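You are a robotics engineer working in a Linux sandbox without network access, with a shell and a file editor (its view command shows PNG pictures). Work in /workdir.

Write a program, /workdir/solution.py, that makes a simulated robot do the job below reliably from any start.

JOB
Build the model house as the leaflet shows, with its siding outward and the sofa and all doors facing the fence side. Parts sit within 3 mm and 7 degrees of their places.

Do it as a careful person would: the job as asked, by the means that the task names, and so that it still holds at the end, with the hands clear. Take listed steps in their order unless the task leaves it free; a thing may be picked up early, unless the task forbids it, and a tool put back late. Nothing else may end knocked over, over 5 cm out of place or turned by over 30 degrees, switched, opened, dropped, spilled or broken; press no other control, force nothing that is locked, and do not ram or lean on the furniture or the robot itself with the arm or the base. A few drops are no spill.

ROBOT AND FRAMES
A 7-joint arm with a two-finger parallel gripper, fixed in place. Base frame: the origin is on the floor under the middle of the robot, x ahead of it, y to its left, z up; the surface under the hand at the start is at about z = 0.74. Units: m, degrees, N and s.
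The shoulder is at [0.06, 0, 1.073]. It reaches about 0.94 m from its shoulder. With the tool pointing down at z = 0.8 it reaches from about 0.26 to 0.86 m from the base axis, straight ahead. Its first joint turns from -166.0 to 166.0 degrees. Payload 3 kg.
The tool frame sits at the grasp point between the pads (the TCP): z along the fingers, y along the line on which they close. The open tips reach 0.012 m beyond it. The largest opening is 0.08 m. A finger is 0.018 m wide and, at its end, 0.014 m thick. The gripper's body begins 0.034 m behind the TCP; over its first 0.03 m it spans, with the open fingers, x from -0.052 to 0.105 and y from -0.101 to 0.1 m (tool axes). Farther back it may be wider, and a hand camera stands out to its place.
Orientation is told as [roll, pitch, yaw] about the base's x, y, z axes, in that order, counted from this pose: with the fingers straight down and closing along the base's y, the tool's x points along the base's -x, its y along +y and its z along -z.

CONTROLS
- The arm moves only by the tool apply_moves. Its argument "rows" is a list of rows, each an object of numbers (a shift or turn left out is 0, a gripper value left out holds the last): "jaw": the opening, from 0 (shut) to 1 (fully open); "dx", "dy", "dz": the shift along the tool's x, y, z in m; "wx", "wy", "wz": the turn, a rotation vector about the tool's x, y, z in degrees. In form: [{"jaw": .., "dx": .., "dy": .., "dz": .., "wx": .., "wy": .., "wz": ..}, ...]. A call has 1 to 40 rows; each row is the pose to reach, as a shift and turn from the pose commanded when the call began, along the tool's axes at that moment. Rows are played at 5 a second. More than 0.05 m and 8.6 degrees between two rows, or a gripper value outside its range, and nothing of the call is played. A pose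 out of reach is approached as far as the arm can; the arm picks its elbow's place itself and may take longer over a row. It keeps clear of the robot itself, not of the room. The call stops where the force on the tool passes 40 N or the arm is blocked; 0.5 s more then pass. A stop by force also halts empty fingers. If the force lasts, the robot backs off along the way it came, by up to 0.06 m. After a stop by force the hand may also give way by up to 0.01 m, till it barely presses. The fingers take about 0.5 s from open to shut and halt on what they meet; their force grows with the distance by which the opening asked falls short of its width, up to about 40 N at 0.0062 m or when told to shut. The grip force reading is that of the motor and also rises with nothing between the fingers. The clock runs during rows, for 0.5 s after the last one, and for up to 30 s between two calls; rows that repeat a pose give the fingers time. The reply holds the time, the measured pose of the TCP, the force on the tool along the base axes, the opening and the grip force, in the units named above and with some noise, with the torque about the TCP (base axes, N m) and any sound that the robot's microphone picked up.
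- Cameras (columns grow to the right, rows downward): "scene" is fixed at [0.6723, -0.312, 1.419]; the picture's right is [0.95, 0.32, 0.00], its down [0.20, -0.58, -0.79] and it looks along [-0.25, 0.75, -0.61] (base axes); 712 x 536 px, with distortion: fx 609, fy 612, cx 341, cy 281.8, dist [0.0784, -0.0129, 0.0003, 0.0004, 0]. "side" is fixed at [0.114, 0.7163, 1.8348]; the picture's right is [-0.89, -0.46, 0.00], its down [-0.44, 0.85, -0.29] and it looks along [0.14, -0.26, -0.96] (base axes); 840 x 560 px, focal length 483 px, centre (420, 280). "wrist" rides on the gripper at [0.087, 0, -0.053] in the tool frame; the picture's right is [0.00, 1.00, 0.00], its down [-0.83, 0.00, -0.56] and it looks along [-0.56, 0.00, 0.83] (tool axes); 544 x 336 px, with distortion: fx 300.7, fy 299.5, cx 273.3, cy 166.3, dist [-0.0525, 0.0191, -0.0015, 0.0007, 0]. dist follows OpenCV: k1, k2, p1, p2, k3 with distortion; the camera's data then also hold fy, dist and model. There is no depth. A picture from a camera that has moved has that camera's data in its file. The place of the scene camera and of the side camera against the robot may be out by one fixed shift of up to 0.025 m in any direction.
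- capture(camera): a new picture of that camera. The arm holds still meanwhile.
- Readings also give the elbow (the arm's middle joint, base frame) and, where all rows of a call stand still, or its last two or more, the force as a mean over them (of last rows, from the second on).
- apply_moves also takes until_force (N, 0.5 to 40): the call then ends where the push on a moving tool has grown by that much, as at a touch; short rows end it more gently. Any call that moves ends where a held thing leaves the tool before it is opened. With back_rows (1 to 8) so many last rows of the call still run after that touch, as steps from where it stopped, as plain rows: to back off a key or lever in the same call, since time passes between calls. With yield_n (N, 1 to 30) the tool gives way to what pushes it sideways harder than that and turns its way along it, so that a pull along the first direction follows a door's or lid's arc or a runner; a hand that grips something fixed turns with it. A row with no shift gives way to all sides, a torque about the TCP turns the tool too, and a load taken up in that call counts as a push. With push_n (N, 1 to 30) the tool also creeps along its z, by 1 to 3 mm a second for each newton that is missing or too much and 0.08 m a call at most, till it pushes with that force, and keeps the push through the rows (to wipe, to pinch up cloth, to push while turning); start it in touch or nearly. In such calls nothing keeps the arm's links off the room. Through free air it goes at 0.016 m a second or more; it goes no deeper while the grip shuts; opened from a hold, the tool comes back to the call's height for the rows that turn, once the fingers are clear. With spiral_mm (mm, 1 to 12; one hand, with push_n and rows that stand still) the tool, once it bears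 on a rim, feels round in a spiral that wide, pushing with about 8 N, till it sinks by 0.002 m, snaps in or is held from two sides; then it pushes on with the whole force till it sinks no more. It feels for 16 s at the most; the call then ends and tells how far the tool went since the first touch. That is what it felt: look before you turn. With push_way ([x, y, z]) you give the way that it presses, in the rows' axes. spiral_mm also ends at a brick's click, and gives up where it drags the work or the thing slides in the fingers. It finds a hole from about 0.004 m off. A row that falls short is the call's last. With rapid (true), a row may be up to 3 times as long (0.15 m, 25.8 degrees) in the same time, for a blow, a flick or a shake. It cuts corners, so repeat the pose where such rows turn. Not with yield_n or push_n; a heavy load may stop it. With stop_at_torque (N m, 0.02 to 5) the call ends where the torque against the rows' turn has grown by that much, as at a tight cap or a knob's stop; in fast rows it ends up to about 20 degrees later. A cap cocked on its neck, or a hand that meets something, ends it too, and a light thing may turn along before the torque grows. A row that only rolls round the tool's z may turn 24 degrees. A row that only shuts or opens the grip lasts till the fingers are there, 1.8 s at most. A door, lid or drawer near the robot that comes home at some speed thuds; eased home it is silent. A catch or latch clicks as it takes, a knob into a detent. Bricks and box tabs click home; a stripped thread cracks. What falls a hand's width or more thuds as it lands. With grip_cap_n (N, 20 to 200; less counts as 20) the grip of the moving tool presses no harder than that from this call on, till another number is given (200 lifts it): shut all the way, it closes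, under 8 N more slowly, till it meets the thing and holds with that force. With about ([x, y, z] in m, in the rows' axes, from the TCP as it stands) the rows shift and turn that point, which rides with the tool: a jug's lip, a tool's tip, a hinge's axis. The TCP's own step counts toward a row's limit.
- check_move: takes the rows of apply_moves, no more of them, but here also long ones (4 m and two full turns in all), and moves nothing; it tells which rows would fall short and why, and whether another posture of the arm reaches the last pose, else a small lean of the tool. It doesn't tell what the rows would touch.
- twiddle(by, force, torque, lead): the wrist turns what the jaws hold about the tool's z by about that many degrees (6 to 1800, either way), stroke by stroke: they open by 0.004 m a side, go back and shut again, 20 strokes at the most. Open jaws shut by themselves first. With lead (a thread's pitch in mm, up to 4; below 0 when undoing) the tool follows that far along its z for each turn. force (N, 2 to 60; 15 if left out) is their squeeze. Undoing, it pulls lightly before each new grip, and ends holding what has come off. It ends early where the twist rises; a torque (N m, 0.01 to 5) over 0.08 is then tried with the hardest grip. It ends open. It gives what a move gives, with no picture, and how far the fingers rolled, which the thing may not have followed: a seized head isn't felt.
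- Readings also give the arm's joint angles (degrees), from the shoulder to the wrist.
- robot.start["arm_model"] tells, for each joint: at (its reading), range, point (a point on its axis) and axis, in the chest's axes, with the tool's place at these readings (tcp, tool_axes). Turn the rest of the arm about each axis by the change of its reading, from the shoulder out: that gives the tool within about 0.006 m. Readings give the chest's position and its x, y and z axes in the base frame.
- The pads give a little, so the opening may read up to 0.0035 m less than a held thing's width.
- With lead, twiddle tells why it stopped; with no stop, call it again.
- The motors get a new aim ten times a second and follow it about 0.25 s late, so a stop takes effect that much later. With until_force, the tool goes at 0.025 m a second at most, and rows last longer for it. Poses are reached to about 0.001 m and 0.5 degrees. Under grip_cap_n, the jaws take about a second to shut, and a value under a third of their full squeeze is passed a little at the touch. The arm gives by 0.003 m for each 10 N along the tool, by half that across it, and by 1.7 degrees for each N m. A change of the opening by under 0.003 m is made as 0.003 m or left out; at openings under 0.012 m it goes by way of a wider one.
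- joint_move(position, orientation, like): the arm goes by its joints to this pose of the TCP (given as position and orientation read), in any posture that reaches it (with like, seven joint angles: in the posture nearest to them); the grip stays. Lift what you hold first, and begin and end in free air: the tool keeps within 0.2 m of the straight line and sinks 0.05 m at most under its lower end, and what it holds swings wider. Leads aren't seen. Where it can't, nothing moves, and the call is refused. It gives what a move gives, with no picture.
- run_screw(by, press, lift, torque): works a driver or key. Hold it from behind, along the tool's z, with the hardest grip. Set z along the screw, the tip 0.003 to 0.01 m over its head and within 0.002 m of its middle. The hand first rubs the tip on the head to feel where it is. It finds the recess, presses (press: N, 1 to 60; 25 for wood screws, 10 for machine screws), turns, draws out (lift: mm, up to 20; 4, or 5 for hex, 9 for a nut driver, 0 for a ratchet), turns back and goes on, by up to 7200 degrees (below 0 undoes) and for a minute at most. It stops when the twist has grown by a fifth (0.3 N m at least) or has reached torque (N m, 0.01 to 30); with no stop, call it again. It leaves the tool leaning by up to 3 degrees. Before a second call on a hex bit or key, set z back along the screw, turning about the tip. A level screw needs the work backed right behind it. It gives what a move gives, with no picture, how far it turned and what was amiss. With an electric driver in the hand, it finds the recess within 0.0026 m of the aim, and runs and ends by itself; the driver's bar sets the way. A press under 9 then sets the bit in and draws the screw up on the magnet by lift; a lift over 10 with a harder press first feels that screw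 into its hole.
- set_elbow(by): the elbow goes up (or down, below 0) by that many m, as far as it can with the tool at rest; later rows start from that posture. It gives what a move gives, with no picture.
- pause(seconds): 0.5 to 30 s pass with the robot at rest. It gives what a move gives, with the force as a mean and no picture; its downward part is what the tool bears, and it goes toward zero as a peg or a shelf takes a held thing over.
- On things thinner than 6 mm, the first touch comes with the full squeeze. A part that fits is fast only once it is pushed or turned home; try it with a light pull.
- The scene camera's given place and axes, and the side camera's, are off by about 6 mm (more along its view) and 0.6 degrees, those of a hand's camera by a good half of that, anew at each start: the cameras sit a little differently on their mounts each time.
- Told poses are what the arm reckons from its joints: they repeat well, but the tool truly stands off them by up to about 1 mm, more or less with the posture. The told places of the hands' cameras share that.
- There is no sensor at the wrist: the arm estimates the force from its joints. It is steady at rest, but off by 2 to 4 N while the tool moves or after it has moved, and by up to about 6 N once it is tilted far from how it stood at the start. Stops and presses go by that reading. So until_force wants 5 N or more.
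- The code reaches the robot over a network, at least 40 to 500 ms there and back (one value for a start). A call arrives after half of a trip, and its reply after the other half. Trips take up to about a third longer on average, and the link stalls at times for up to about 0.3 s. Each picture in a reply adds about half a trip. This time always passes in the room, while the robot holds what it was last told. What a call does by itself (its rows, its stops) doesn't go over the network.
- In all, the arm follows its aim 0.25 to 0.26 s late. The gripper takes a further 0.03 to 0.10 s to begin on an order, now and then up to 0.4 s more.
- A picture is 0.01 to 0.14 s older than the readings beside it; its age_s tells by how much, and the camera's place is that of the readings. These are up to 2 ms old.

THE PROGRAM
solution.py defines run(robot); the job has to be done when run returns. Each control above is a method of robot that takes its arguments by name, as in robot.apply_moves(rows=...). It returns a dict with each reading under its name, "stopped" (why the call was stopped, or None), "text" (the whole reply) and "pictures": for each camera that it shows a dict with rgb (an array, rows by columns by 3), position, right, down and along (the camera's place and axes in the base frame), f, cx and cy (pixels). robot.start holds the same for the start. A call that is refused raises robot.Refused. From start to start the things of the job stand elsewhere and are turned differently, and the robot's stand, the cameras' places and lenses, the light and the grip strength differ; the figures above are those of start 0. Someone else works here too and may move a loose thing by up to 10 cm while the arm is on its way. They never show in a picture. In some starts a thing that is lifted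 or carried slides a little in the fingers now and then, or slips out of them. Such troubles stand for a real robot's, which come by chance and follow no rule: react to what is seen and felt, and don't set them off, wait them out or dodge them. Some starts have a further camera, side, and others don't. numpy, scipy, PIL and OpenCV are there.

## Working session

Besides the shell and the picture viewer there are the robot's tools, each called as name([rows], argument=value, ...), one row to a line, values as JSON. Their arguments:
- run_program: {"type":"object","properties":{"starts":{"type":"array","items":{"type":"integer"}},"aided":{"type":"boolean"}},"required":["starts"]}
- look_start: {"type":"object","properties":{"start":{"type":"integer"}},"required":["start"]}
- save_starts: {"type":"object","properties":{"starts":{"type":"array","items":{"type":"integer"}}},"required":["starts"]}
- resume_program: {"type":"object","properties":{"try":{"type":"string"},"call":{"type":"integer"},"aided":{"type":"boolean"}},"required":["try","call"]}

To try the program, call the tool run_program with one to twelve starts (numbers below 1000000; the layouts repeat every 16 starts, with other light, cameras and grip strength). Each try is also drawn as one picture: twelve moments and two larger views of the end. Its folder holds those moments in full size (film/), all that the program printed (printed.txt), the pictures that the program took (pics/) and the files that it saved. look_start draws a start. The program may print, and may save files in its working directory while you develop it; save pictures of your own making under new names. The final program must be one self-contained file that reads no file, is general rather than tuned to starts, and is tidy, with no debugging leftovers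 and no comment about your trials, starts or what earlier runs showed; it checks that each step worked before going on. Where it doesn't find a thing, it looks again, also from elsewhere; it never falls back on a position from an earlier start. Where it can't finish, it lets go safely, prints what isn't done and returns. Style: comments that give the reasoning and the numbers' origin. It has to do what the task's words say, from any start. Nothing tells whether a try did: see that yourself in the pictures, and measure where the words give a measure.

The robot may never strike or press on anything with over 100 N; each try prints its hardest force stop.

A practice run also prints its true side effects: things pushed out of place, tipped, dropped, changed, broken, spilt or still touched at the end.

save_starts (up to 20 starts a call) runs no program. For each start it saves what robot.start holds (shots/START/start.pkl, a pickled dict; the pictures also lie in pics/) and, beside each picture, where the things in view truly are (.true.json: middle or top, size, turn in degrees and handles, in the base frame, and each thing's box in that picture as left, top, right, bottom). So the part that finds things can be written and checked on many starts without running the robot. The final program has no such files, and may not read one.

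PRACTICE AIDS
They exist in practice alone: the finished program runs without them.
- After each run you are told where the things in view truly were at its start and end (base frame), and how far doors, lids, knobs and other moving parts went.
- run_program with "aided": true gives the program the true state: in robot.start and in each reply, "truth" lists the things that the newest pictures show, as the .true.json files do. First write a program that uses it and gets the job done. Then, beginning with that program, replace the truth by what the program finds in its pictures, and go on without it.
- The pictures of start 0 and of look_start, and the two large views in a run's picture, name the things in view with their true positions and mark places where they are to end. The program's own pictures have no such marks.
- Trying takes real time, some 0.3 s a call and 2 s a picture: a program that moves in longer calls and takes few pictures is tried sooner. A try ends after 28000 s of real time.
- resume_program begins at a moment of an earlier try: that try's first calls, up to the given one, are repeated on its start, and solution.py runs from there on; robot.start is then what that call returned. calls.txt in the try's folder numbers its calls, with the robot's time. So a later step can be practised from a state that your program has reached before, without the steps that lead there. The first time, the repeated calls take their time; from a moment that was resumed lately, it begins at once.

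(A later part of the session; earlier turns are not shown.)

```bash
cd /workdir; cat src/e_arm.py src/f_plan.py src/g_move.py
```

```text
# ---------------------------------------------------------------- the arm

DOWN = pose(rot=np.diag([-1.0, 1.0, -1.0]))   # the tool at orientation [0, 0, 0]
# From the arm model: the shoulder, the two long links with their elbow offset,
# and the way from the TCP back and aside to the wrist's middle joint.
SHOULDER = np.array([0.06, 0.0, 1.073])
UPPER_ARM, FOREARM, ELBOW_ASIDE, WRIST_BACK, WRIST_ASIDE = 0.316, 0.384, 0.0825, 0.207, 0.088
# The elbow is straight at 27 degrees; 40 keeps 5 mm of reach in hand.
JOINT_RANGES = np.array([(-164, 164), (-99, 99), (-164, 164), (40, 174),
                         (-164, 164), (-33, 179), (-209, 119)], float)


def dot(a, b):
    return (a * b).sum(-1, keepdims=True)


def signed_angle(a, b, axis):
    return np.degrees(np.arctan2(dot(np.cross(a, b), axis), dot(a, b)))


def reach_for(tools):
    """For one pose or many: the joint angles with the elbow straight up, the wrist and its hinge."""
    along = tools[..., :3, 2]
    flange = tools[..., :3, 3] - WRIST_BACK * along - SHOULDER
    upper, fore = np.hypot(UPPER_ARM, ELBOW_ASIDE), np.hypot(FOREARM, ELBOW_ASIDE)
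    lead1, lead2 = np.arctan2(ELBOW_ASIDE, UPPER_ARM), np.arctan2(ELBOW_ASIDE, FOREARM)
    forearm = unit(flange * [1, 1, 0])
    # The wrist's offset lies in the plane of forearm and tool, which depends on it in turn.
    for _ in range(5):
        aside = unit(forearm - dot(forearm, along) * along)
        aside *= np.sign(dot(aside * [1, 1, 0], flange))
        wrist = flange - WRIST_ASIDE * aside
        span, out = np.sqrt(dot(wrist, wrist)), unit(wrist * [1, 1, 0])
        bend = np.arccos(np.clip((span ** 2 - upper ** 2 - fore ** 2) / (2 * upper * fore), -1, 1)) + lead1 + lead2
        lift = np.arccos(np.clip((span ** 2 + upper ** 2 - fore ** 2) / (2 * span * upper), -1, 1))
        lean = np.arccos(wrist[..., 2:] / span) - lift - lead1
        forearm = np.sin(lean + bend) * out + np.cos(lean + bend) * Z
    hinge = np.cross(aside, along)
    angles = [signed_angle(X, out, Z), np.degrees(lean), 0 * lean, np.degrees(bend),
              signed_angle(np.cross(Z, out), hinge, forearm), signed_angle(forearm, along, hinge),
              wrap(signed_angle(-aside, tools[..., :3, 0], along) + 45) - 45]
    return np.concatenate(angles, -1), wrist + SHOULDER, hinge


def joint_room(angles):
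    """How many degrees the tightest joint has left."""
    return np.minimum(angles - JOINT_RANGES[:, 0], JOINT_RANGES[:, 1] - angles).min(-1)


def bearing(point):
    return np.degrees(np.arctan2(point[1] - SHOULDER[1], point[0] - SHOULDER[0]))


def stance(tool):
    """The tool's twist and lean (two angles) against the arm's own direction.

    The twist is counted so that it never runs through the last joint's stop.
    """
    rot = turn(Z, -bearing(tool[:3, 3])) @ tool @ DOWN
    twist = wrap(np.degrees(np.arctan2(rot[1, 0] - rot[0, 1], rot[0, 0] + rot[1, 1])) - 45) + 45
    return np.r_[twist, np.degrees(step_of(rot @ turn(Z, -twist))[3:5])]


def with_stance(point, angles):
    lean = from_step(np.radians([0, 0, 0, angles[1], angles[2], 0]))
    return pose(point) @ turn(Z, bearing(point)) @ lean @ turn(Z, angles[0]) @ DOWN


def swing(a, b):
    """Poses on the way from a to b: straight, but bent round the robot where it is near."""
    near = min(0.30, *(np.linalg.norm((t[:3, 3] - SHOULDER)[:2]) for t in (a, b)))
    first, last = stance(a), stance(b)
    count = int(max(apart(a, b)[0] / 0.025, np.abs(last - first).max() / 10)) + 1
    out = [a]
    for share in np.arange(1, count + 1) / count:
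        point = (1 - share) * a[:3, 3] + share * b[:3, 3] - SHOULDER
        point[:2] *= max(1, near / np.linalg.norm(point[:2]))
        out.append(with_stance(point + SHOULDER, first + share * (last - first)))
    return out


def between(a, b, share):
    return a @ from_step(share * step_of(inv(a) @ b))


class Arm:
    """Moves the tool through poses, and keeps the last readings."""
    ROW_SHIFT, ROW_TURN = 0.045, 8.0   # just under the limits for a row

    def __init__(self, robot):
        self.robot, self.skew = robot, np.eye(4)
        self.note(robot.start)
        self.aim = self.at

    def note(self, reply):
        rot = Rotation.from_euler("xyz", reply["orientation"], degrees=True).as_matrix()
        self.at = self.skew @ pose(reply["position"], rot) @ DOWN
        self.width, self.joints = reply["grip_width"], np.array(reply["joint angles"])
        self.force, self.stopped = np.array(reply["ft_force"]), reply["stopped"]

    def play(self, poses, opening=None, **options):
        """One call. After a stop the arm's aim is the place on the way that the tool got to."""
        steps = [step_of(inv(self.aim) @ p) for p in poses]
        rows = [dict(zip(("dx", "dy", "dz", "wx", "wy", "wz"), map(float, np.r_[s[:3], np.degrees(s[3:])])))
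                for s in steps]
        for row in rows if opening is not None else ():
            row["jaw"] = float(np.clip(opening / FULL_OPENING, 0, 1))
        self.note(self.robot.apply_moves(rows=rows, **options))
        there = not self.stopped and apart(self.at, poses[-1])[0] < 5 * MM
        if self.stopped and "row's line" in self.stopped:
            line = [between(a, b, share) for a, b in zip([self.aim, *poses], poses) for share in np.linspace(0, 1, 21)]
            self.aim = min(line, key=lambda p: np.linalg.norm((p - self.at)[:3, 3]))
        else:
            self.aim = poses[-1] if there else self.at
        return there

    def trim(self):
        """After a short move in free air the reading tells a little about where the aim really is."""
        self.aim = between(self.aim, self.at, 0.3)

    def go(self, path, opening=None, row=ROW_SHIFT, **options):
        """Follows a list of poses, starting and ending gently; tells whether it got there."""
        path = [self.aim, *path]
        sizes = [apart(a, b) for a, b in zip(path, path[1:])]
        marks = np.cumsum([0] + [max(d / row, angle / self.ROW_TURN, 1e-6) for d, angle in sizes])
        ease = np.ones(int(marks[-1]) + 3 if marks[-1] > 1 else 1)
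        if len(ease) > 4:
            ease[[1, -2]] = 0.7
        if len(ease) > 2:
            ease[[0, -1]] = 0.35
        poses = []
        for mark in np.cumsum(ease) / ease.sum() * marks[-1]:
            k = min(np.searchsorted(marks, mark), len(sizes)) - 1
            poses.append(between(path[k], path[k + 1], (mark - marks[k]) / (marks[k + 1] - marks[k])))
        while poses:
            # Rotation vectors count from the call's first pose, so a call turns by less than half a turn.
            count = next((i for i, p in enumerate(poses[:40]) if apart(self.aim, p)[1] > 170), 40)
            if not self.play(poses[:count], opening, **options):
                return False
            poses = poses[count:]
        return True

    def grip(self, opening):
        self.play([self.aim], opening)

    def feel_down(self, push, width):
        """Presses straight down and feels round in a spiral for the way in."""
        self.play([self.aim] * 3, push_n=push, spiral_mm=width / MM, push_way=(-self.aim[2, :3]).tolist())
        self.aim = self.at

    def jump(self, tool):
        """Goes by the joints, into the posture with the elbow up; tells whether it could."""
        angles = Rotation.from_matrix((tool @ DOWN)[:3, :3]).as_euler("xyz", degrees=True)
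        try:
            self.note(self.robot.joint_move(position=tool[:3, 3].tolist(), orientation=angles.tolist(),
                                            like=reach_for(tool)[0].tolist()))
        except self.robot.Refused:
            return False
        self.aim = self.at
        return not self.stopped

    def look(self):
        """A picture. Its told place and the readings differ by a nearly steady shift of about 1 mm;
        the readings are brought into the pictures' frame."""
        view = View(self.robot.capture(camera="wrist")["pictures"]["wrist"], self.width)
        change = pose(0.4 * (view.tool - self.at)[:3, 3])
        self.skew, self.at, self.aim = change @ self.skew, change @ self.at, change @ self.aim
        return view


def aimed(target, heading, dip, distance):
    """The tool pose whose camera looks at a point, along a heading and this far below level."""
    own_dip = np.degrees(np.arcsin(TOLD_MOUNT[2, 2]))
    tool = turn(Z, heading) @ turn(Y, dip - own_dip) @ DOWN
    return pose(target - apply(tool @ TOLD_MOUNT, distance * Z)) @ tool
# ---------------------------------------------------------------- planning grasps

def skin(corners, step):
    """Points about a step apart (mm in, m out) on the faces of a convex solid."""
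    points = []
    for a, b, c in corners[ConvexHull(corners).simplices]:
        n = int(max(np.linalg.norm([a - b, b - c, c - a], axis=1)) / step) + 1
        points += [a + (b - a) * i / n + (c - a) * j / n for i in range(n + 1) for j in range(n + 1 - i)]
    _, first = np.unique(np.round(np.array(points) / step), axis=0, return_index=True)
    return np.r_[corners, np.array(points)[first]] * MM


@functools.cache
def skin_of(shape):
    return np.concatenate([skin(corners / MM, 5) for corners in shape.corners])


# The hand in tool axes, from its data and side views: body, plug, camera, its bracket and the
# last link with its handle. A finger is taken as the hull of its tip and its slanting shank.
HAND = np.concatenate([
    skin(np.r_[box(36, 202, (-35, -34)), box(64, 206, (-105, -95))], 8),
    skin(box((-53, -20), 36, (-100, -44)), 8), skin(box((72, 106), 40, (-75, -36)), 8),
    skin(box((20, 85), 30, (-100, -58)), 12), skin(drum(190, -150, -108, 16), 20)])
HAND_CORNERS = HAND[ConvexHull(HAND).vertices]
FINGER_SKIN = skin(np.r_[box(18, (0, 14.4), (-5, 12)), box(21, (0, 27), (-34, -21))], 3)
PAD_SPOTS = np.array([(x, 0, z) for x in np.linspace(-8, 8, 9) for z in np.linspace(-4, 10, 8)])
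WRIST_RADIUS = 0.062
STANDOFF = 0.06   # this far above a grasp, the part is in the middle of the hand camera's picture


def finger_points(opening):
    one = FINGER_SKIN + opening / 2 * Y
    return np.r_[one, one * [1, -1, 1]]


class Room:
    """Obstacles, each with all that lies under it: what clears them can also go straight up."""

    def __init__(self, bodies, floor):
        solids = [(planes @ inv(body.at), apply(body.at, corners))
                  for body in bodies for planes, corners in zip(body.shape.solids, body.shape.corners)]
        self.floor = floor
        self.planes = [planes[planes[:, 2] > -0.5] for planes, _ in solids]
        self.lows = np.reshape([corners.min(0) - Z for _, corners in solids], (-1, 3))
        self.highs = np.reshape([corners.max(0) for _, corners in solids], (-1, 3))

    def gap(self, points, enough):
        """The least distance (a lower bound) of the points from the obstacles, up to enough."""
        low, high = points.min(0), points.max(0)
        least = min(enough, low[2] - self.floor)
        for k in np.flatnonzero(np.maximum(low - self.highs, self.lows - high).max(1) < least):
            near = points[((points < self.highs[k] + least) & (points > self.lows[k] - least)).all(1)]
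            if len(near):
                least = min(least, (near @ self.planes[k][:, :3].T + self.planes[k][:, 3]).max(1).min())
        return least

    def hand_gap(self, tool, wrist, hinge, enough):
        """The same for the hand without its fingers, and for the wrist."""
        wrist = wrist + np.outer([-0.05, 0, 0.05], hinge)
        return min(self.gap(apply(tool, HAND), enough), self.gap(wrist, enough + WRIST_RADIUS) - WRIST_RADIUS)

    def passes(self, tools, load, margin):
        """Whether the arm reaches all these poses with room round the hand and its load."""
        angles, wrists, hinges = reach_for(np.array(tools))
        return joint_room(angles).min() > 0 and all(
            min(self.gap(apply(tool, load), margin), self.hand_gap(tool, wrist, hinge, margin)) > 0.99 * margin
            for tool, wrist, hinge in zip(tools, wrists, hinges))


class Grasp:
    """The tool's pose in a part's frame, the width between the pads, and how poor a hold it is."""

    def __init__(self, tool, width, cost):
        self.tool, self.width, self.cost = tool, width, cost


@functools.cache
def grasps_of(shape):
    out = []
    for corners, axes in shape.grips:
        low, high = corners.min(0), corners.max(0)
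        middle, half = (low + high) / 2, (high - low) / 2
        for k in map("xyz".index, axes):
            i, j = [n for n in range(3) if n != k]
            marks = [sorted({0.0, *(s * (half[n] - d) for s in (-1, 1) for d in (-5, -2, 0, 2, 5, 9) if d < half[n])})
                     for n in (i, j)]
            # A face narrower than the pad is held as well as it can be once the pad covers it.
            full = min(len(PAD_SPOTS), np.prod(np.minimum(2 * half[[i, j]], 16)) / 4)
            for angle in range(0, 360, 10):
                closing = np.eye(3)[k]
                along = apply(turn(closing, angle), -np.eye(3)[j])
                axes_there = np.c_[np.cross(closing, along), closing, along]
                for a, b in itertools.product(*marks):
                    tool = pose(middle + a * np.eye(3)[i] + b * np.eye(3)[j], axes_there)
                    pad = apply(tool, PAD_SPOTS)
                    touch = pad[(np.abs(pad - middle) <= half + 0.01)[:, [i, j]].all(1)]
                    if len(touch) < max(0.4 * full, 8):
                        continue
                    # Off-centre holds let the part's weight and the push of seating it turn it.
                    lever = touch.mean(0) - shape.middle / MM
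                    cost = 4 * max(0, 1 - len(touch) / full) + 0.03 * np.linalg.norm(lever[:2])
                    cost += 0.03 * abs(tool[:3, 0] @ (touch.mean(0) - tool[:3, 3])) + 0.008 * half[k]
                    tool[:3, 3] *= MM
                    depth = ((shape.hull - tool[:3, 3]) @ -along).max()
                    if depth < 0.030 or shape.clearance(apply(tool, HAND[::3])).min() > 4 * MM:
                        out += [Grasp(tool @ turn(Z, flip), 2 * half[k] * MM, cost) for flip in (0, 180)]
    return out


class Hold:
    """A way to have a grasp on a part that lies somewhere: in which of its like poses, and how wide."""

    def __init__(self, like, opening, cost):
        self.like, self.opening, self.cost = like, opening, cost


class Leg:
    """One carry: from a start to an end, with one grasp."""

    def __init__(self, start, end, grasp, take, leave):
        self.start, self.end, self.grasp, self.take, self.leave = start, end, grasp, take, leave
        self.cost = grasp.cost + take.cost + leave.cost


class Stand:
    """All grasps on a part in one pose: cheap lower bounds of their costs, and true costs on demand."""

    def __init__(self, body, room):
        self.body, self.room, self.judged = body, room, {}
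        self.grasps = grasps_of(body.shape)
        self.tools = body.at @ np.array(body.shape.likes)[:, None] @ np.array([g.tool for g in self.grasps])
        lean = np.degrees(np.arccos(np.clip(-self.tools[..., 2, 2], -1, 1)))
        lowest = (self.tools[..., 2, :3] @ HAND_CORNERS.T).min(-1) + self.tools[..., 2, 3]
        fair = (lean < 62) & (lowest > room.floor + 3 * MM)
        tools, lean = self.tools[fair], lean[fair]
        angles, *wrist = reach_for(tools)
        joints = np.minimum(joint_room(angles), joint_room(reach_for(raised(tools, 1.5 * STANDOFF))[0]))
        self.wrists, self.floors = np.zeros((*fair.shape, 2, 3)), np.full(fair.shape, np.inf)
        self.wrists[fair] = np.stack(wrist, 1)
        self.floors[fair] = np.where(joints > 3, lean / 30 + (lean / 40) ** 2 + 0.002 * np.abs(angles[:, 6])
                                     + np.maximum(0, 20 / np.maximum(joints, 3) - 1) / 2, np.inf)

    def judge(self, k, index, taking):
        tool, grasp, shape = self.tools[k, index], self.grasps[index], self.body.shape
        hand = self.room.hand_gap(tool, *self.wrists[k, index], 15 * MM)
        best = None
        for spare in () if hand < 4 * MM else (7 * MM, 4 * MM, 2 * MM) if taking else (3 * MM, 2 * MM):
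            # Openings under 12 mm are made by way of a wider one.
            opening = float(np.clip(grasp.width + 2 * spare, 12.5 * MM, FULL_OPENING))
            points = finger_points(opening)
            gap = self.room.gap(apply(tool, points), 2.5 * MM)
            if gap > 1 * MM:
                # The fingers must also get past the part itself on their way down or up.
                path = np.concatenate([apply(raised(tool, h), points) for h in (0, 0.008, 0.02)])
                own = shape.clearance(apply(inv(self.body.at @ shape.likes[k]), path)).min()
                cost = 2 * (2.5 * MM / gap - 1) + max(0, (5 if taking else 3) * MM / max(own, 1e-6) - 1)
                if own > 0.9 * MM and (best is None or cost < best[0]):
                    best = cost, opening
                if cost < 0.01:
                    break
        return best and Hold(shape.likes[k], best[1], best[0] + self.floors[k, index] + 15 * MM / hand - 1)

    def hold(self, index, taking):
        """The best Hold for one grasp, or None."""
        if (index, taking) not in self.judged:
            best = None
            for k in np.argsort(self.floors[:, index]):
                if self.floors[k, index] >= (best.cost - 0.05 if best else np.inf):
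                    break
                hold = self.judge(k, index, taking)
                if hold and (best is None or hold.cost < best.cost):
                    best = hold
            self.judged[index, taking] = best
        return self.judged[index, taking]

    def carry_to(self, end, limit=np.inf):
        """The cheapest Leg to another Stand, if there is one under the limit."""
        floors = np.array([g.cost for g in self.grasps]) + self.floors.min(0) + end.floors.min(0)
        best = None
        for tried, index in enumerate(np.argsort(floors)):
            # The longer the search has lasted, the less a small gain is worth.
            if floors[index] >= limit - (0.1 + 0.004 * tried if best else 0):
                break
            leave = end.hold(index, False)
            take = leave and self.hold(index, True)
            leg = take and Leg(self.body, end.body, self.grasps[index], take, leave)
            if leg and leg.cost < limit:
                best, limit = leg, leg.cost
        return best
# ---------------------------------------------------------------- moving among the things

TABLE = 0.74          # roughly; it is measured on the base
CLEAR = 0.02          # kept round the hand and its load on the way
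TALLEST = {"thing": 0.30, "part": 0.09, "loose part": 0.06}   # leaflet, wall in the rack, roof


class Trouble(Exception):
    """A step went wrong; the next try starts from what is seen then."""


class Mover:
    """Knows what lies where, and moves the hand among it."""

    def __init__(self, robot):
        self.arm, self.sight = Arm(robot), Finder()
        self.things, self.carriers = {}, {}
        self.table = TABLE
        self.unknown = TALLEST["thing"]   # up to this height something unknown may stand anywhere
        self.held = None

    def put(self, body, carrier=None):
        self.things[body.name], self.carriers[body.name] = body, carrier

    def follow(self, body):
        """Takes a new pose of a known thing; what it carries moves along."""
        move = body.at @ inv(self.things[body.name].at)
        self.things[body.name] = body
        for rider in list(self.things.values()):
            if self.carriers[rider.name] == body.name:
                self.follow(rider.moved(move @ rider.at))

    def others(self, name=None):
        """All that may hide the named thing."""
        return [b for b in [*self.things.values(), self.held] if b and b.name != name]

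    def room(self, without=None, unknown=0.0):
        return Room([b for b in self.things.values() if b.name != without], self.table + unknown)

    def load(self, opening):
        points = finger_points(max(opening or 0, self.arm.width))
        return np.r_[points, apply(self.held.at, skin_of(self.held.shape))] if self.held else points

    def way_to(self, target, opening=None):
        """Up, across and down, no higher than the things in between require; None if there is none."""
        room, load, start = self.room(unknown=self.unknown), self.load(opening), self.arm.aim
        for level in np.arange(min(start[2, 3], target[2, 3]), self.table + 0.45, 0.015):
            path = swing(*(raised(p, max(0, level - p[2, 3])) for p in (start, target)))
            if room.passes(path, load, CLEAR):
                return [*path, target]
        return None

    def travel(self, target, opening=None):
        path = self.way_to(target, opening)
        if not (path and self.arm.go(path, opening)):
            self.go_round(target, opening)

    def go_round(self, target, opening):
        """Where the straight way fails, the arm goes by its joints, high above everything."""
        high = self.table + TALLEST["thing"] + 0.1
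        above = [with_stance(np.r_[(SHOULDER + (p[:3, 3] - SHOULDER) * min(1, 0.6 / np.linalg.norm(p[:3, 3] - SHOULDER)))[:2], high],
                             stance(p) * [1, 0, 0]) for p in (self.arm.aim, target)]
        self.arm.go(self.way_to(above[0]) or [raised(self.arm.aim, high - self.arm.aim[2, 3])])
        path = self.arm.jump(above[1]) and self.way_to(target, opening)
        if not (path and self.arm.go(path, opening)):
            raise Trouble("the arm can't get there")

    def look_at(self, target, distance, dip, headings):
        """A picture of a point, from the first of these headings that the arm has room for."""
        room, load = self.room(unknown=self.unknown), self.load(FULL_OPENING)
        for farther, steeper in ((0, 0), (0, 8), (0, -8), (0.04, 0), (0.04, 16), (0.04, -16), (0.1, 0), (0.1, 25), (0.1, -25)):
            for heading in headings:
                tool = aimed(target, heading, dip + steeper, distance + farther)
                if joint_room(reach_for(tool)[0]) > 8 and room.passes([tool], load, CLEAR):
                    self.travel(tool, None if self.held else FULL_OPENING)
                    return self.arm.look()
        return None
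```

```bash
cd /workdir; cat src/h_survey.py src/i_build.py
```

```text
# ---------------------------------------------------------------- the survey

LIKELY, SURE = 1.0, 1.35   # of a Finding's merit: edges and paint each count up to 1
LEAD = 0.06                # what one way round must have over the other to be believed


def lawn_in(picture):
    """Roughly where a fixed camera sees the most grass green within reach, or None."""
    view = View(picture)
    red, green, blue = cv2.split(view.smooth)
    rows, columns = np.nonzero((green > 1.18 * red) & (green > 1.35 * blue) & (green > 25))
    rays = np.c_[(np.c_[columns, rows] - view.centre) / view.focal, np.ones(len(rows))] @ view.told[:3, :3].T
    points = view.told[:3, 3] + rays * (TABLE - view.told[2, 3]) / rays[:, 2:]
    points = points[np.linalg.norm(points - SHOULDER, axis=1) < 0.94]
    if len(points) < 200:
        return None
    points = points[np.linalg.norm(points - np.median(points, axis=0), axis=1) < 1.1 * BASE.radius]
    return np.percentile(points, [3, 97], axis=0).mean(0) if len(points) else None


class Surveyor(Mover):
    """Finds the things on the table with the hand camera."""

    def survey(self):
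        self.views, self.outline = [], None
        self.find_base()
        self.find_leaflet()
        self.unknown = TALLEST["part"]
        self.scan(0)
        self.calibrate()
        self.find_rack()
        for name, shape in LOOSE.items():
            self.put(self.find(name, shape))
        self.unknown = TALLEST["loose part"]

    def add_view(self, target, distance, dip, headings):
        view = self.look_at(np.array(target), distance, dip, headings)
        self.views += [view] if view else []
        return [view] if view else []

    def find_base(self):
        hints = [lawn_in(picture) for name, picture in self.arm.robot.start["pictures"].items() if name != "wrist"]
        ahead = bearing(self.arm.at[:3, 3])
        sweep = [apply(flat(*SHOULDER[:2], TABLE, ahead + a), 0.52 * X) for a in (0, 35, -35, 70, -70)]
        for point in [h for h in hints if h is not None] + sweep:
            for aside in (25, -25):
                self.add_view(point, 0.43, 64, [bearing(point) + aside, bearing(point)])
            self.sight.take_white(self.views)
            found = self.candidates(self.views, "base", BASE, point, 0.35)
            if found and found[0].paint > 0.5:
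                body, _ = self.sight.fit(self.views, found[0].body, [], (10, 10, 10, 1, 1, 3), (12, 8, 5, 3))
                return self.put(body)
        raise Trouble("the base wasn't found")

    def find_leaflet(self):
        """It stands behind the base and faces the robot; the hand has to keep off it."""
        base = self.things["base"]
        away = base.at @ turn(Z, 0 if base.at[:2, 1] @ base.at[:2, 3] > 0 else 180)
        body, behind = Body("leaflet", LEAFLET, away), apply(away, (0, 0.22, 0.04))
        for aside in (0, 20, -20):
            starts = [away @ flat(0, 0.2, BASE.low[2], a) for a in range(-33, 34, 3)]
            found = self.sight.locate(self.sight.best_views(self.views, behind, 4), body, [base], starts, 0.15,
                                      (5, 5, 5, 1, 1, 3))[0]
            if found.merit > LIKELY:
                return self.put(found.body)
            self.add_view(behind, 0.5, 50, [bearing(behind) + aside])
        raise Trouble("the leaflet wasn't found")

    def scan(self, aside):
        """Two rows of pictures along the table, which the leaflet stands square to."""
        square = flat(*self.things["base"].at[:2, 3], self.table, yaw_of(self.things["leaflet"].at))
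        heading = yaw_of(square) + 90 + aside
        near = [(x, -0.22, 0.35, 80) for x in (-0.33, -0.11, 0.11, 0.33, 0.5)]
        far = [(x, y, 0.38, 62) for x, y in ((0.5, 0.1), (0.3, 0.1), (-0.35, 0))]
        for x, y, distance, dip in near + far:
            point = apply(square, (x, y, 0))
            self.add_view(point, distance, dip, [heading, bearing(point)])
        self.sight.take_white(self.views)

    def calibrate(self):
        """The base seen with the hand turned all round tells where the camera really sits."""
        middle = self.things["base"].at[:3, 3]
        for aside, dip in ((150, 72), (75, 56), (-80, 56)):
            self.add_view(middle, 0.3, dip, bearing(middle) + aside * np.array([1, 0.85, 0.7]))
        base, _ = self.sight.fit(self.views, self.things["base"], self.others("base"), (10, 10, 10, 0.3, 0.3, 3),
                                 (12, 8, 5, 3, 2), calibrate=True)
        # The base leaves the camera's height open by a few mm; the fingers in the pictures settle it.
        rough, known = self.sight.mount, fingers(FULL_OPENING)
        for nearer in (0, 2.5 * MM, -2.5 * MM):
            self.sight.mount = shift(z=nearer) @ rough
            base, _ = self.sight.fit(self.views, base, self.others("base"), (3, 3, 3, 0.2, 0.2, 1), (10, 6, 4, 2),
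                                     calibrate=True, known=known)
            if min(self.sight.quality(self.views, body, self.others(body.name))[0] for body in [base, *known]) > 0.6:
                break
        else:
            raise Trouble("the camera couldn't be calibrated")
        self.table = base.at[2, 3] + BASE.low[2]
        self.put(self.standing(base))
        self.put(self.sight.fit(self.views, self.standing(self.things["leaflet"]), self.others("leaflet"),
                                RESTING, (8, 5, 3))[0])
        self.outline = self.sight.table_outline(self.views, middle, self.table)

    def standing(self, body):
        """The body set level on the table."""
        return body.moved(flat(*body.at[:2, 3], self.table - body.shape.low[2], yaw_of(body.at)))

    def candidates(self, views, name, shape, centre, span):
        """Findings of a shape standing on the table at the likeliest patches of paint, the best first."""
        others, room, found = self.others(name), self.room(name, -1), []
        height = self.table + min(0.6 * (shape.high - shape.low)[2], 0.025)
        feet = self.sight.seeds(views, shape, height, centre, span, others) * [1, 1, 0] + self.table * Z
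        if self.outline:
            feet = feet[self.outline.clearance(feet - 0.01 * Z) < 5 * MM]
        for foot in [f for f in feet if room.gap(f[None], 5 * MM) > 4 * MM][:6]:
            near = self.sight.best_views(views, foot, 3)
            if near and not (found and found[-1].merit > SURE):
                found.append(self.sight.standing_near(near, Body(name, shape, np.eye(4)), others, self.table,
                                                      foot, 0.01 + 0.5 * shape.radius))
        return sorted(found, key=lambda f: -f.merit)

    def confirm(self, views, finding):
        """Looks closer, and at its front or back, unless a Finding is plain; gives a body or None."""
        name, shape, close = finding.body.name, finding.body.shape, []
        for look in range(3):
            middle = apply(finding.body.at, shape.middle)
            seen, lead = close + self.sight.best_views(views, middle, 2 if close else 3), np.inf
            if close:
                finding = self.sight.standing_near(seen, finding.body, self.others(name), self.table, middle,
                                                   0.005 + 0.2 * shape.radius)
            if shape.period == 360 and shape is not FULL_RACK:
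                finding, rival = self.sight.either_way(seen, finding.body, self.others(name))
                lead = finding.merit - rival.merit
            if close and finding.merit < LIKELY:
                return None
            if (finding.merit > SURE or close) and lead > LEAD / (1 + len(close)):
                return finding.body
            if look < 2:
                faces = yaw_of(finding.body.at) + np.array([90, -90, 60, -60, 120, -120])
                headings = faces if shape.period == 360 else bearing(middle) + np.array([0, 45, -45, 90])
                headings = sorted(headings, key=lambda h: abs(wrap(h - bearing(middle) - 30)))
                self.put(finding.body)
                close += self.add_view(middle, 0.19 + shape.radius, 50, np.roll(headings, -3 * look))
                del self.things[name]
        return None

    def find(self, name, shape):
        """Looks for a thing in the pictures so far, then in new ones from other sides."""
        for aside in (30, -30, None):
            found = self.candidates(self.views, name, shape, self.things["base"].at[:2, 3], 0.75)
            for finding in [f for f in found if f.merit > 0.8 * LIKELY][:3]:
                body = self.confirm(self.views, finding)
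                if body:
                    return body
            if aside:
                self.scan(aside)
        raise Trouble(f"the {name} wasn't found")

    def find_rack(self):
        """Finds the rack and its end with the fences, then which wall stands where and which way round."""
        self.put(Body("rack", FULL_RACK, self.find("rack", FULL_RACK).at))
        rack, views = self.things["rack"].at, []
        middle = apply(rack, 0.03 * Z)
        for heading in sorted(yaw_of(rack) + np.array([90, -90]), key=lambda h: abs(wrap(h - bearing(middle)))):
            views += self.add_view(middle, 0.28, 58, heading + np.array([0, 15, -15, 30, -30]))
            rack = max((self.fences_on(views, rack @ turn(Z, way)) for way in (0, 180)),
                       key=lambda found: sum(f.merit for f in found))
            self.put(rack[0].body)
            contents = rack[1:] + self.walls_on(views, rack[0].body.at)
            rack = rack[0].body.at
            if len(contents) == 6 and min(f.merit for f in contents) > LIKELY:
                for finding in contents:
                    self.put(finding.body, "rack")
                return
        raise Trouble("the parts in the rack couldn't be told apart")

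    def fences_on(self, views, at):
        """Findings of a rack about this pose and of the two fences in it."""
        views = views + self.sight.best_views(self.views, at[:3, 3], 2)
        rack = self.sight.locate(views, Body("rack", FULL_RACK, at), self.others("rack"), [at], 10 * MM)[0]
        slots = [rack.body.at @ shift(x * MM, y * MM) for x, y in RACK_FENCE_SLOTS]
        fences = [self.sight.locate(views, Body(f"fence {k + 1}", FENCE, slot), [rack.body], [slot], 4 * MM)[0]
                  for k, slot in enumerate(slots)]
        return [Finding(Body("rack", RACK, rack.body.at), rack.edges, rack.paint), *fences]

    def walls_on(self, views, at):
        """Findings of the four walls in the rack, or none if two orders fit about as well."""
        unnamed = [Body(f"wall {k + 1}", WALLS["end wall"], at @ shift(x * MM, y * MM))
                   for k, (x, y) in enumerate(RACK_WALL_SLOTS)]
        found = [{shape: self.sight.either_way(views, Body(wall.name, shape, wall.at), self.others() + unnamed)[0]
                  for shape in WALLS.values()} for wall in unnamed]
        wanted = [step.shape for step in STEPS if step.shape in WALLS.values()]
        orders = [[slot[shape] for slot, shape in zip(found, order)] for order in set(itertools.permutations(wanted))]
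        best, rival = sorted(orders, key=lambda order: -sum(w.merit for w in order))[:2]
        return best if sum(w.merit - r.merit for w, r in zip(best, rival)) > LEAD else []
# ---------------------------------------------------------------- building

# Leeways for a fit, in mm along and degrees about the axes of the base frame or, in hand, of the tool.
LEVEL = (3, 3, 0.6, 0.1, 0.1, 1)
IN_HAND = (0.5, 0.15, 0.5, 0.3, 0.5, 0.3)
SLIPPED = (2, 0.15, 2, 0.3, 2, 0.3)
SEATED = (1, 1, 1.5, 1, 1, 2)
HOVER, SEAT = 3 * MM, 2 * MM
PUSH = 10   # N: well over the force reading's error, far under what could harm a part


class Place:
    """Where a part is to go, in the frame of what carries it; entries as in Step."""

    def __init__(self, carrier, place, entries):
        self.carrier, self.place, self.entries = carrier, place, entries


class Builder(Surveyor):
    """Takes the parts to their places."""

    def __init__(self, robot):
        super().__init__(robot)
        self.built = {"base": "base"}   # the name of the thing that each finished step used

    def build(self):
        for step in [step for step in STEPS if step.name not in self.built]:
            for _ in range(6):
                try:
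                    self.do(step)
                    break
                except Trouble as trouble:
                    print(f"{step.name}: {trouble}")
                    self.recover()
            else:
                raise Trouble(f"the {step.name} couldn't be built in")

    def recover(self):
        if self.held:
            raise Trouble("still holding")
        self.arm.go([raised(self.arm.aim, STANDOFF)])

    def goal(self, place):
        return self.things[place.carrier].at @ place.place

    def do(self, step):
        home = Place(self.built[step.carrier], step.place, step.entries)
        parts = [b for b in self.things.values() if b.shape is step.shape and b.name not in self.built.values()]
        place = None
        while place is not home:
            routes = [route for route in (self.route(self.things[part.name], home) for part in parts) if route]
            if not routes:
                raise Trouble("there is no way to take it to its place")
            _, leg, place = min(routes, key=lambda route: route[0])
            self.take(leg)
            self.set_down(leg, place)
        self.built[step.name] = leg.start.name

    def parks(self, part):
        """Places where a part can be set down, to be taken another way."""
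        if part.shape is FENCE:
            return [Place("rack", shift(x * MM, y * MM), [TAB_DEEP * MM]) for x, y in RACK_WALL_SLOTS[1:3]]
        return []

    def route(self, part, home):
        """The cheapest way home as (cost, first Leg, where that ends), or None."""
        room = self.room(part.name)
        start, end = Stand(part, room), Stand(part.moved(self.goal(home)), room)
        leg = start.carry_to(end)
        best = leg and (leg.cost, leg, home)
        for place in self.parks(part) if not best or best[0] > 4 else ():
            if apart(self.goal(place), part.at)[0] > 0.01:
                park, limit = Stand(part.moved(self.goal(place)), room), (best[0] if best else np.inf) - 1.5
                second = park.carry_to(end, limit)
                first = second and start.carry_to(park, limit - second.cost)
                if first:
                    best = first.cost + second.cost + 1.5, first, place
        return best

    def see_carrier(self, views, name):
        """Measures anew what stands on the table under the named thing."""
        while self.carriers[name]:
            name = self.carriers[name]
        body, _ = self.sight.fit(views, self.standing(self.things[name]), self.others(name), LEVEL, (5, 3, 2))
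        self.follow(body)
        return Finding(body, *self.sight.quality(views, body, self.others(name)))

    def see_part(self, views, part):
        """A Finding of a part about where it was."""
        near = turned_about_middle(part.shape, part.at, Z, (-8, -4, 0, 4, 8) if part.shape.period else [0])
        return self.sight.locate(views, part, self.others(part.name), near, 8 * MM)[0]

    def take(self, leg):
        name, like, grasp = leg.start.name, leg.take.like, leg.grasp
        self.travel(raised(leg.start.at @ like @ grasp.tool, STANDOFF), leg.take.opening)
        views = [self.arm.look()]
        if self.carriers[name]:
            self.see_carrier(views, name)
            part, _ = self.sight.fit(views, self.things[name], self.others(name), (2, 2, 0.5, 1, 1, 1), (6, 4, 2))
            found = Finding(part, *self.sight.quality(views, part, self.others(name)))
        else:
            found = self.see_part(views, self.things[name])
        if found.merit < LIKELY:
            raise Trouble("it isn't where it was")
        self.follow(found.body)
        tool = found.body.at @ like @ grasp.tool
        if not self.arm.go([raised(tool, 0.75 * STANDOFF), tool], row=0.005, until_force=PUSH):
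            raise Trouble("the fingers met something")
        self.arm.trim()
        # Closing centres the part between the pads and squares it; along the pads it stays put.
        off = step_of(inv(self.arm.at) @ tool) * [1, 0, 1, 0, 1, 0]
        self.arm.grip(0)
        if not -4.5 * MM < self.arm.width - grasp.width < 1.5 * MM:
            self.arm.grip(leg.take.opening)
            raise Trouble("the jaws didn't close on it")
        self.held = Body(name, found.body.shape, from_step(off) @ inv(grasp.tool), held=True)
        del self.things[name]
        self.lift(0.045)

    def lift(self, height):
        """Straight up, slowly at first."""
        self.arm.play([raised(self.arm.aim, h) for h in (0.003, 0.008, 0.015, (0.015 + height) / 2, height)])
        self.arm.trim()

    def see_held(self, view):
        """Takes note if the held part has slid along the pads."""
        held, others = self.held, self.others(self.held.name)
        near, _ = self.sight.fit([view], held, others, IN_HAND, (4, 2))
        stayed = Finding(near, *self.sight.quality([view], near, others))
        starts = [turn(Y, a) @ held.at for a in np.arange(-12, 13, 3)]
        slid = self.sight.locate([view], held, others, starts, 14 * MM, SLIPPED, (X, Z))[0]
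        moved = np.linalg.norm(apply(slid.body.at, held.shape.hull) - apply(held.at, held.shape.hull), axis=1).max()
        if moved > 2 * MM and slid.merit > stayed.merit + 0.1:
            self.held = slid.body
        return stayed, slid

    def set_down(self, leg, place):
        def tool_at(height):
            return raised(self.goal(place) @ leg.leave.like @ inv(self.held.at), height)

        def miss():
            return (self.arm.at @ self.held.at - self.goal(place))[:3, 3]

        def look():
            view = self.arm.look()
            self.see_carrier([view], place.carrier)
            self.see_held(view)

        entry = place.entries[0]
        self.travel(tool_at(entry + 0.035))
        look()
        self.arm.go([tool_at(entry + 0.015)], row=0.012)
        self.arm.trim()
        way = [tool_at(entry + 0.008), tool_at(-3 * MM)]
        for attempt in range(5):
            if way:
                self.arm.go(way, row=0.004, until_force=PUSH)
            else:
                self.arm.feel_down(PUSH, 4 * MM)
            if miss()[2] < SEAT:
                break
            look()
            if miss()[2] < SEAT:
                break
            height = miss()[2] + HOVER
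            again = np.linalg.norm(miss()[:2]) > 0.8 * MM and attempt == 0 or not way
            way = again and [raised(self.arm.aim, HOVER), tool_at(height), tool_at(-3 * MM)]
        else:
            raise Trouble("it doesn't go in")
        name = self.held.name
        self.put(Body(name, self.held.shape, self.goal(place)), place.carrier)
        self.held = None
        self.arm.grip(leg.leave.opening)
        self.lift(STANDOFF)
        self.check_placed(name, place)

    def check_placed(self, name, place):
        views = [self.arm.look()]
        self.see_carrier(views, name)
        part, _ = self.sight.fit(views, self.things[name], self.others(name), SEATED, (5, 3, 2))
        found = Finding(part, *self.sight.quality(views, part, self.others(name)))
        return found


def run(robot):
    builder = Builder(robot)
    try:
        builder.survey()
        builder.build()
    except Trouble as trouble:
        print(f"Not finished: {trouble}.")
```

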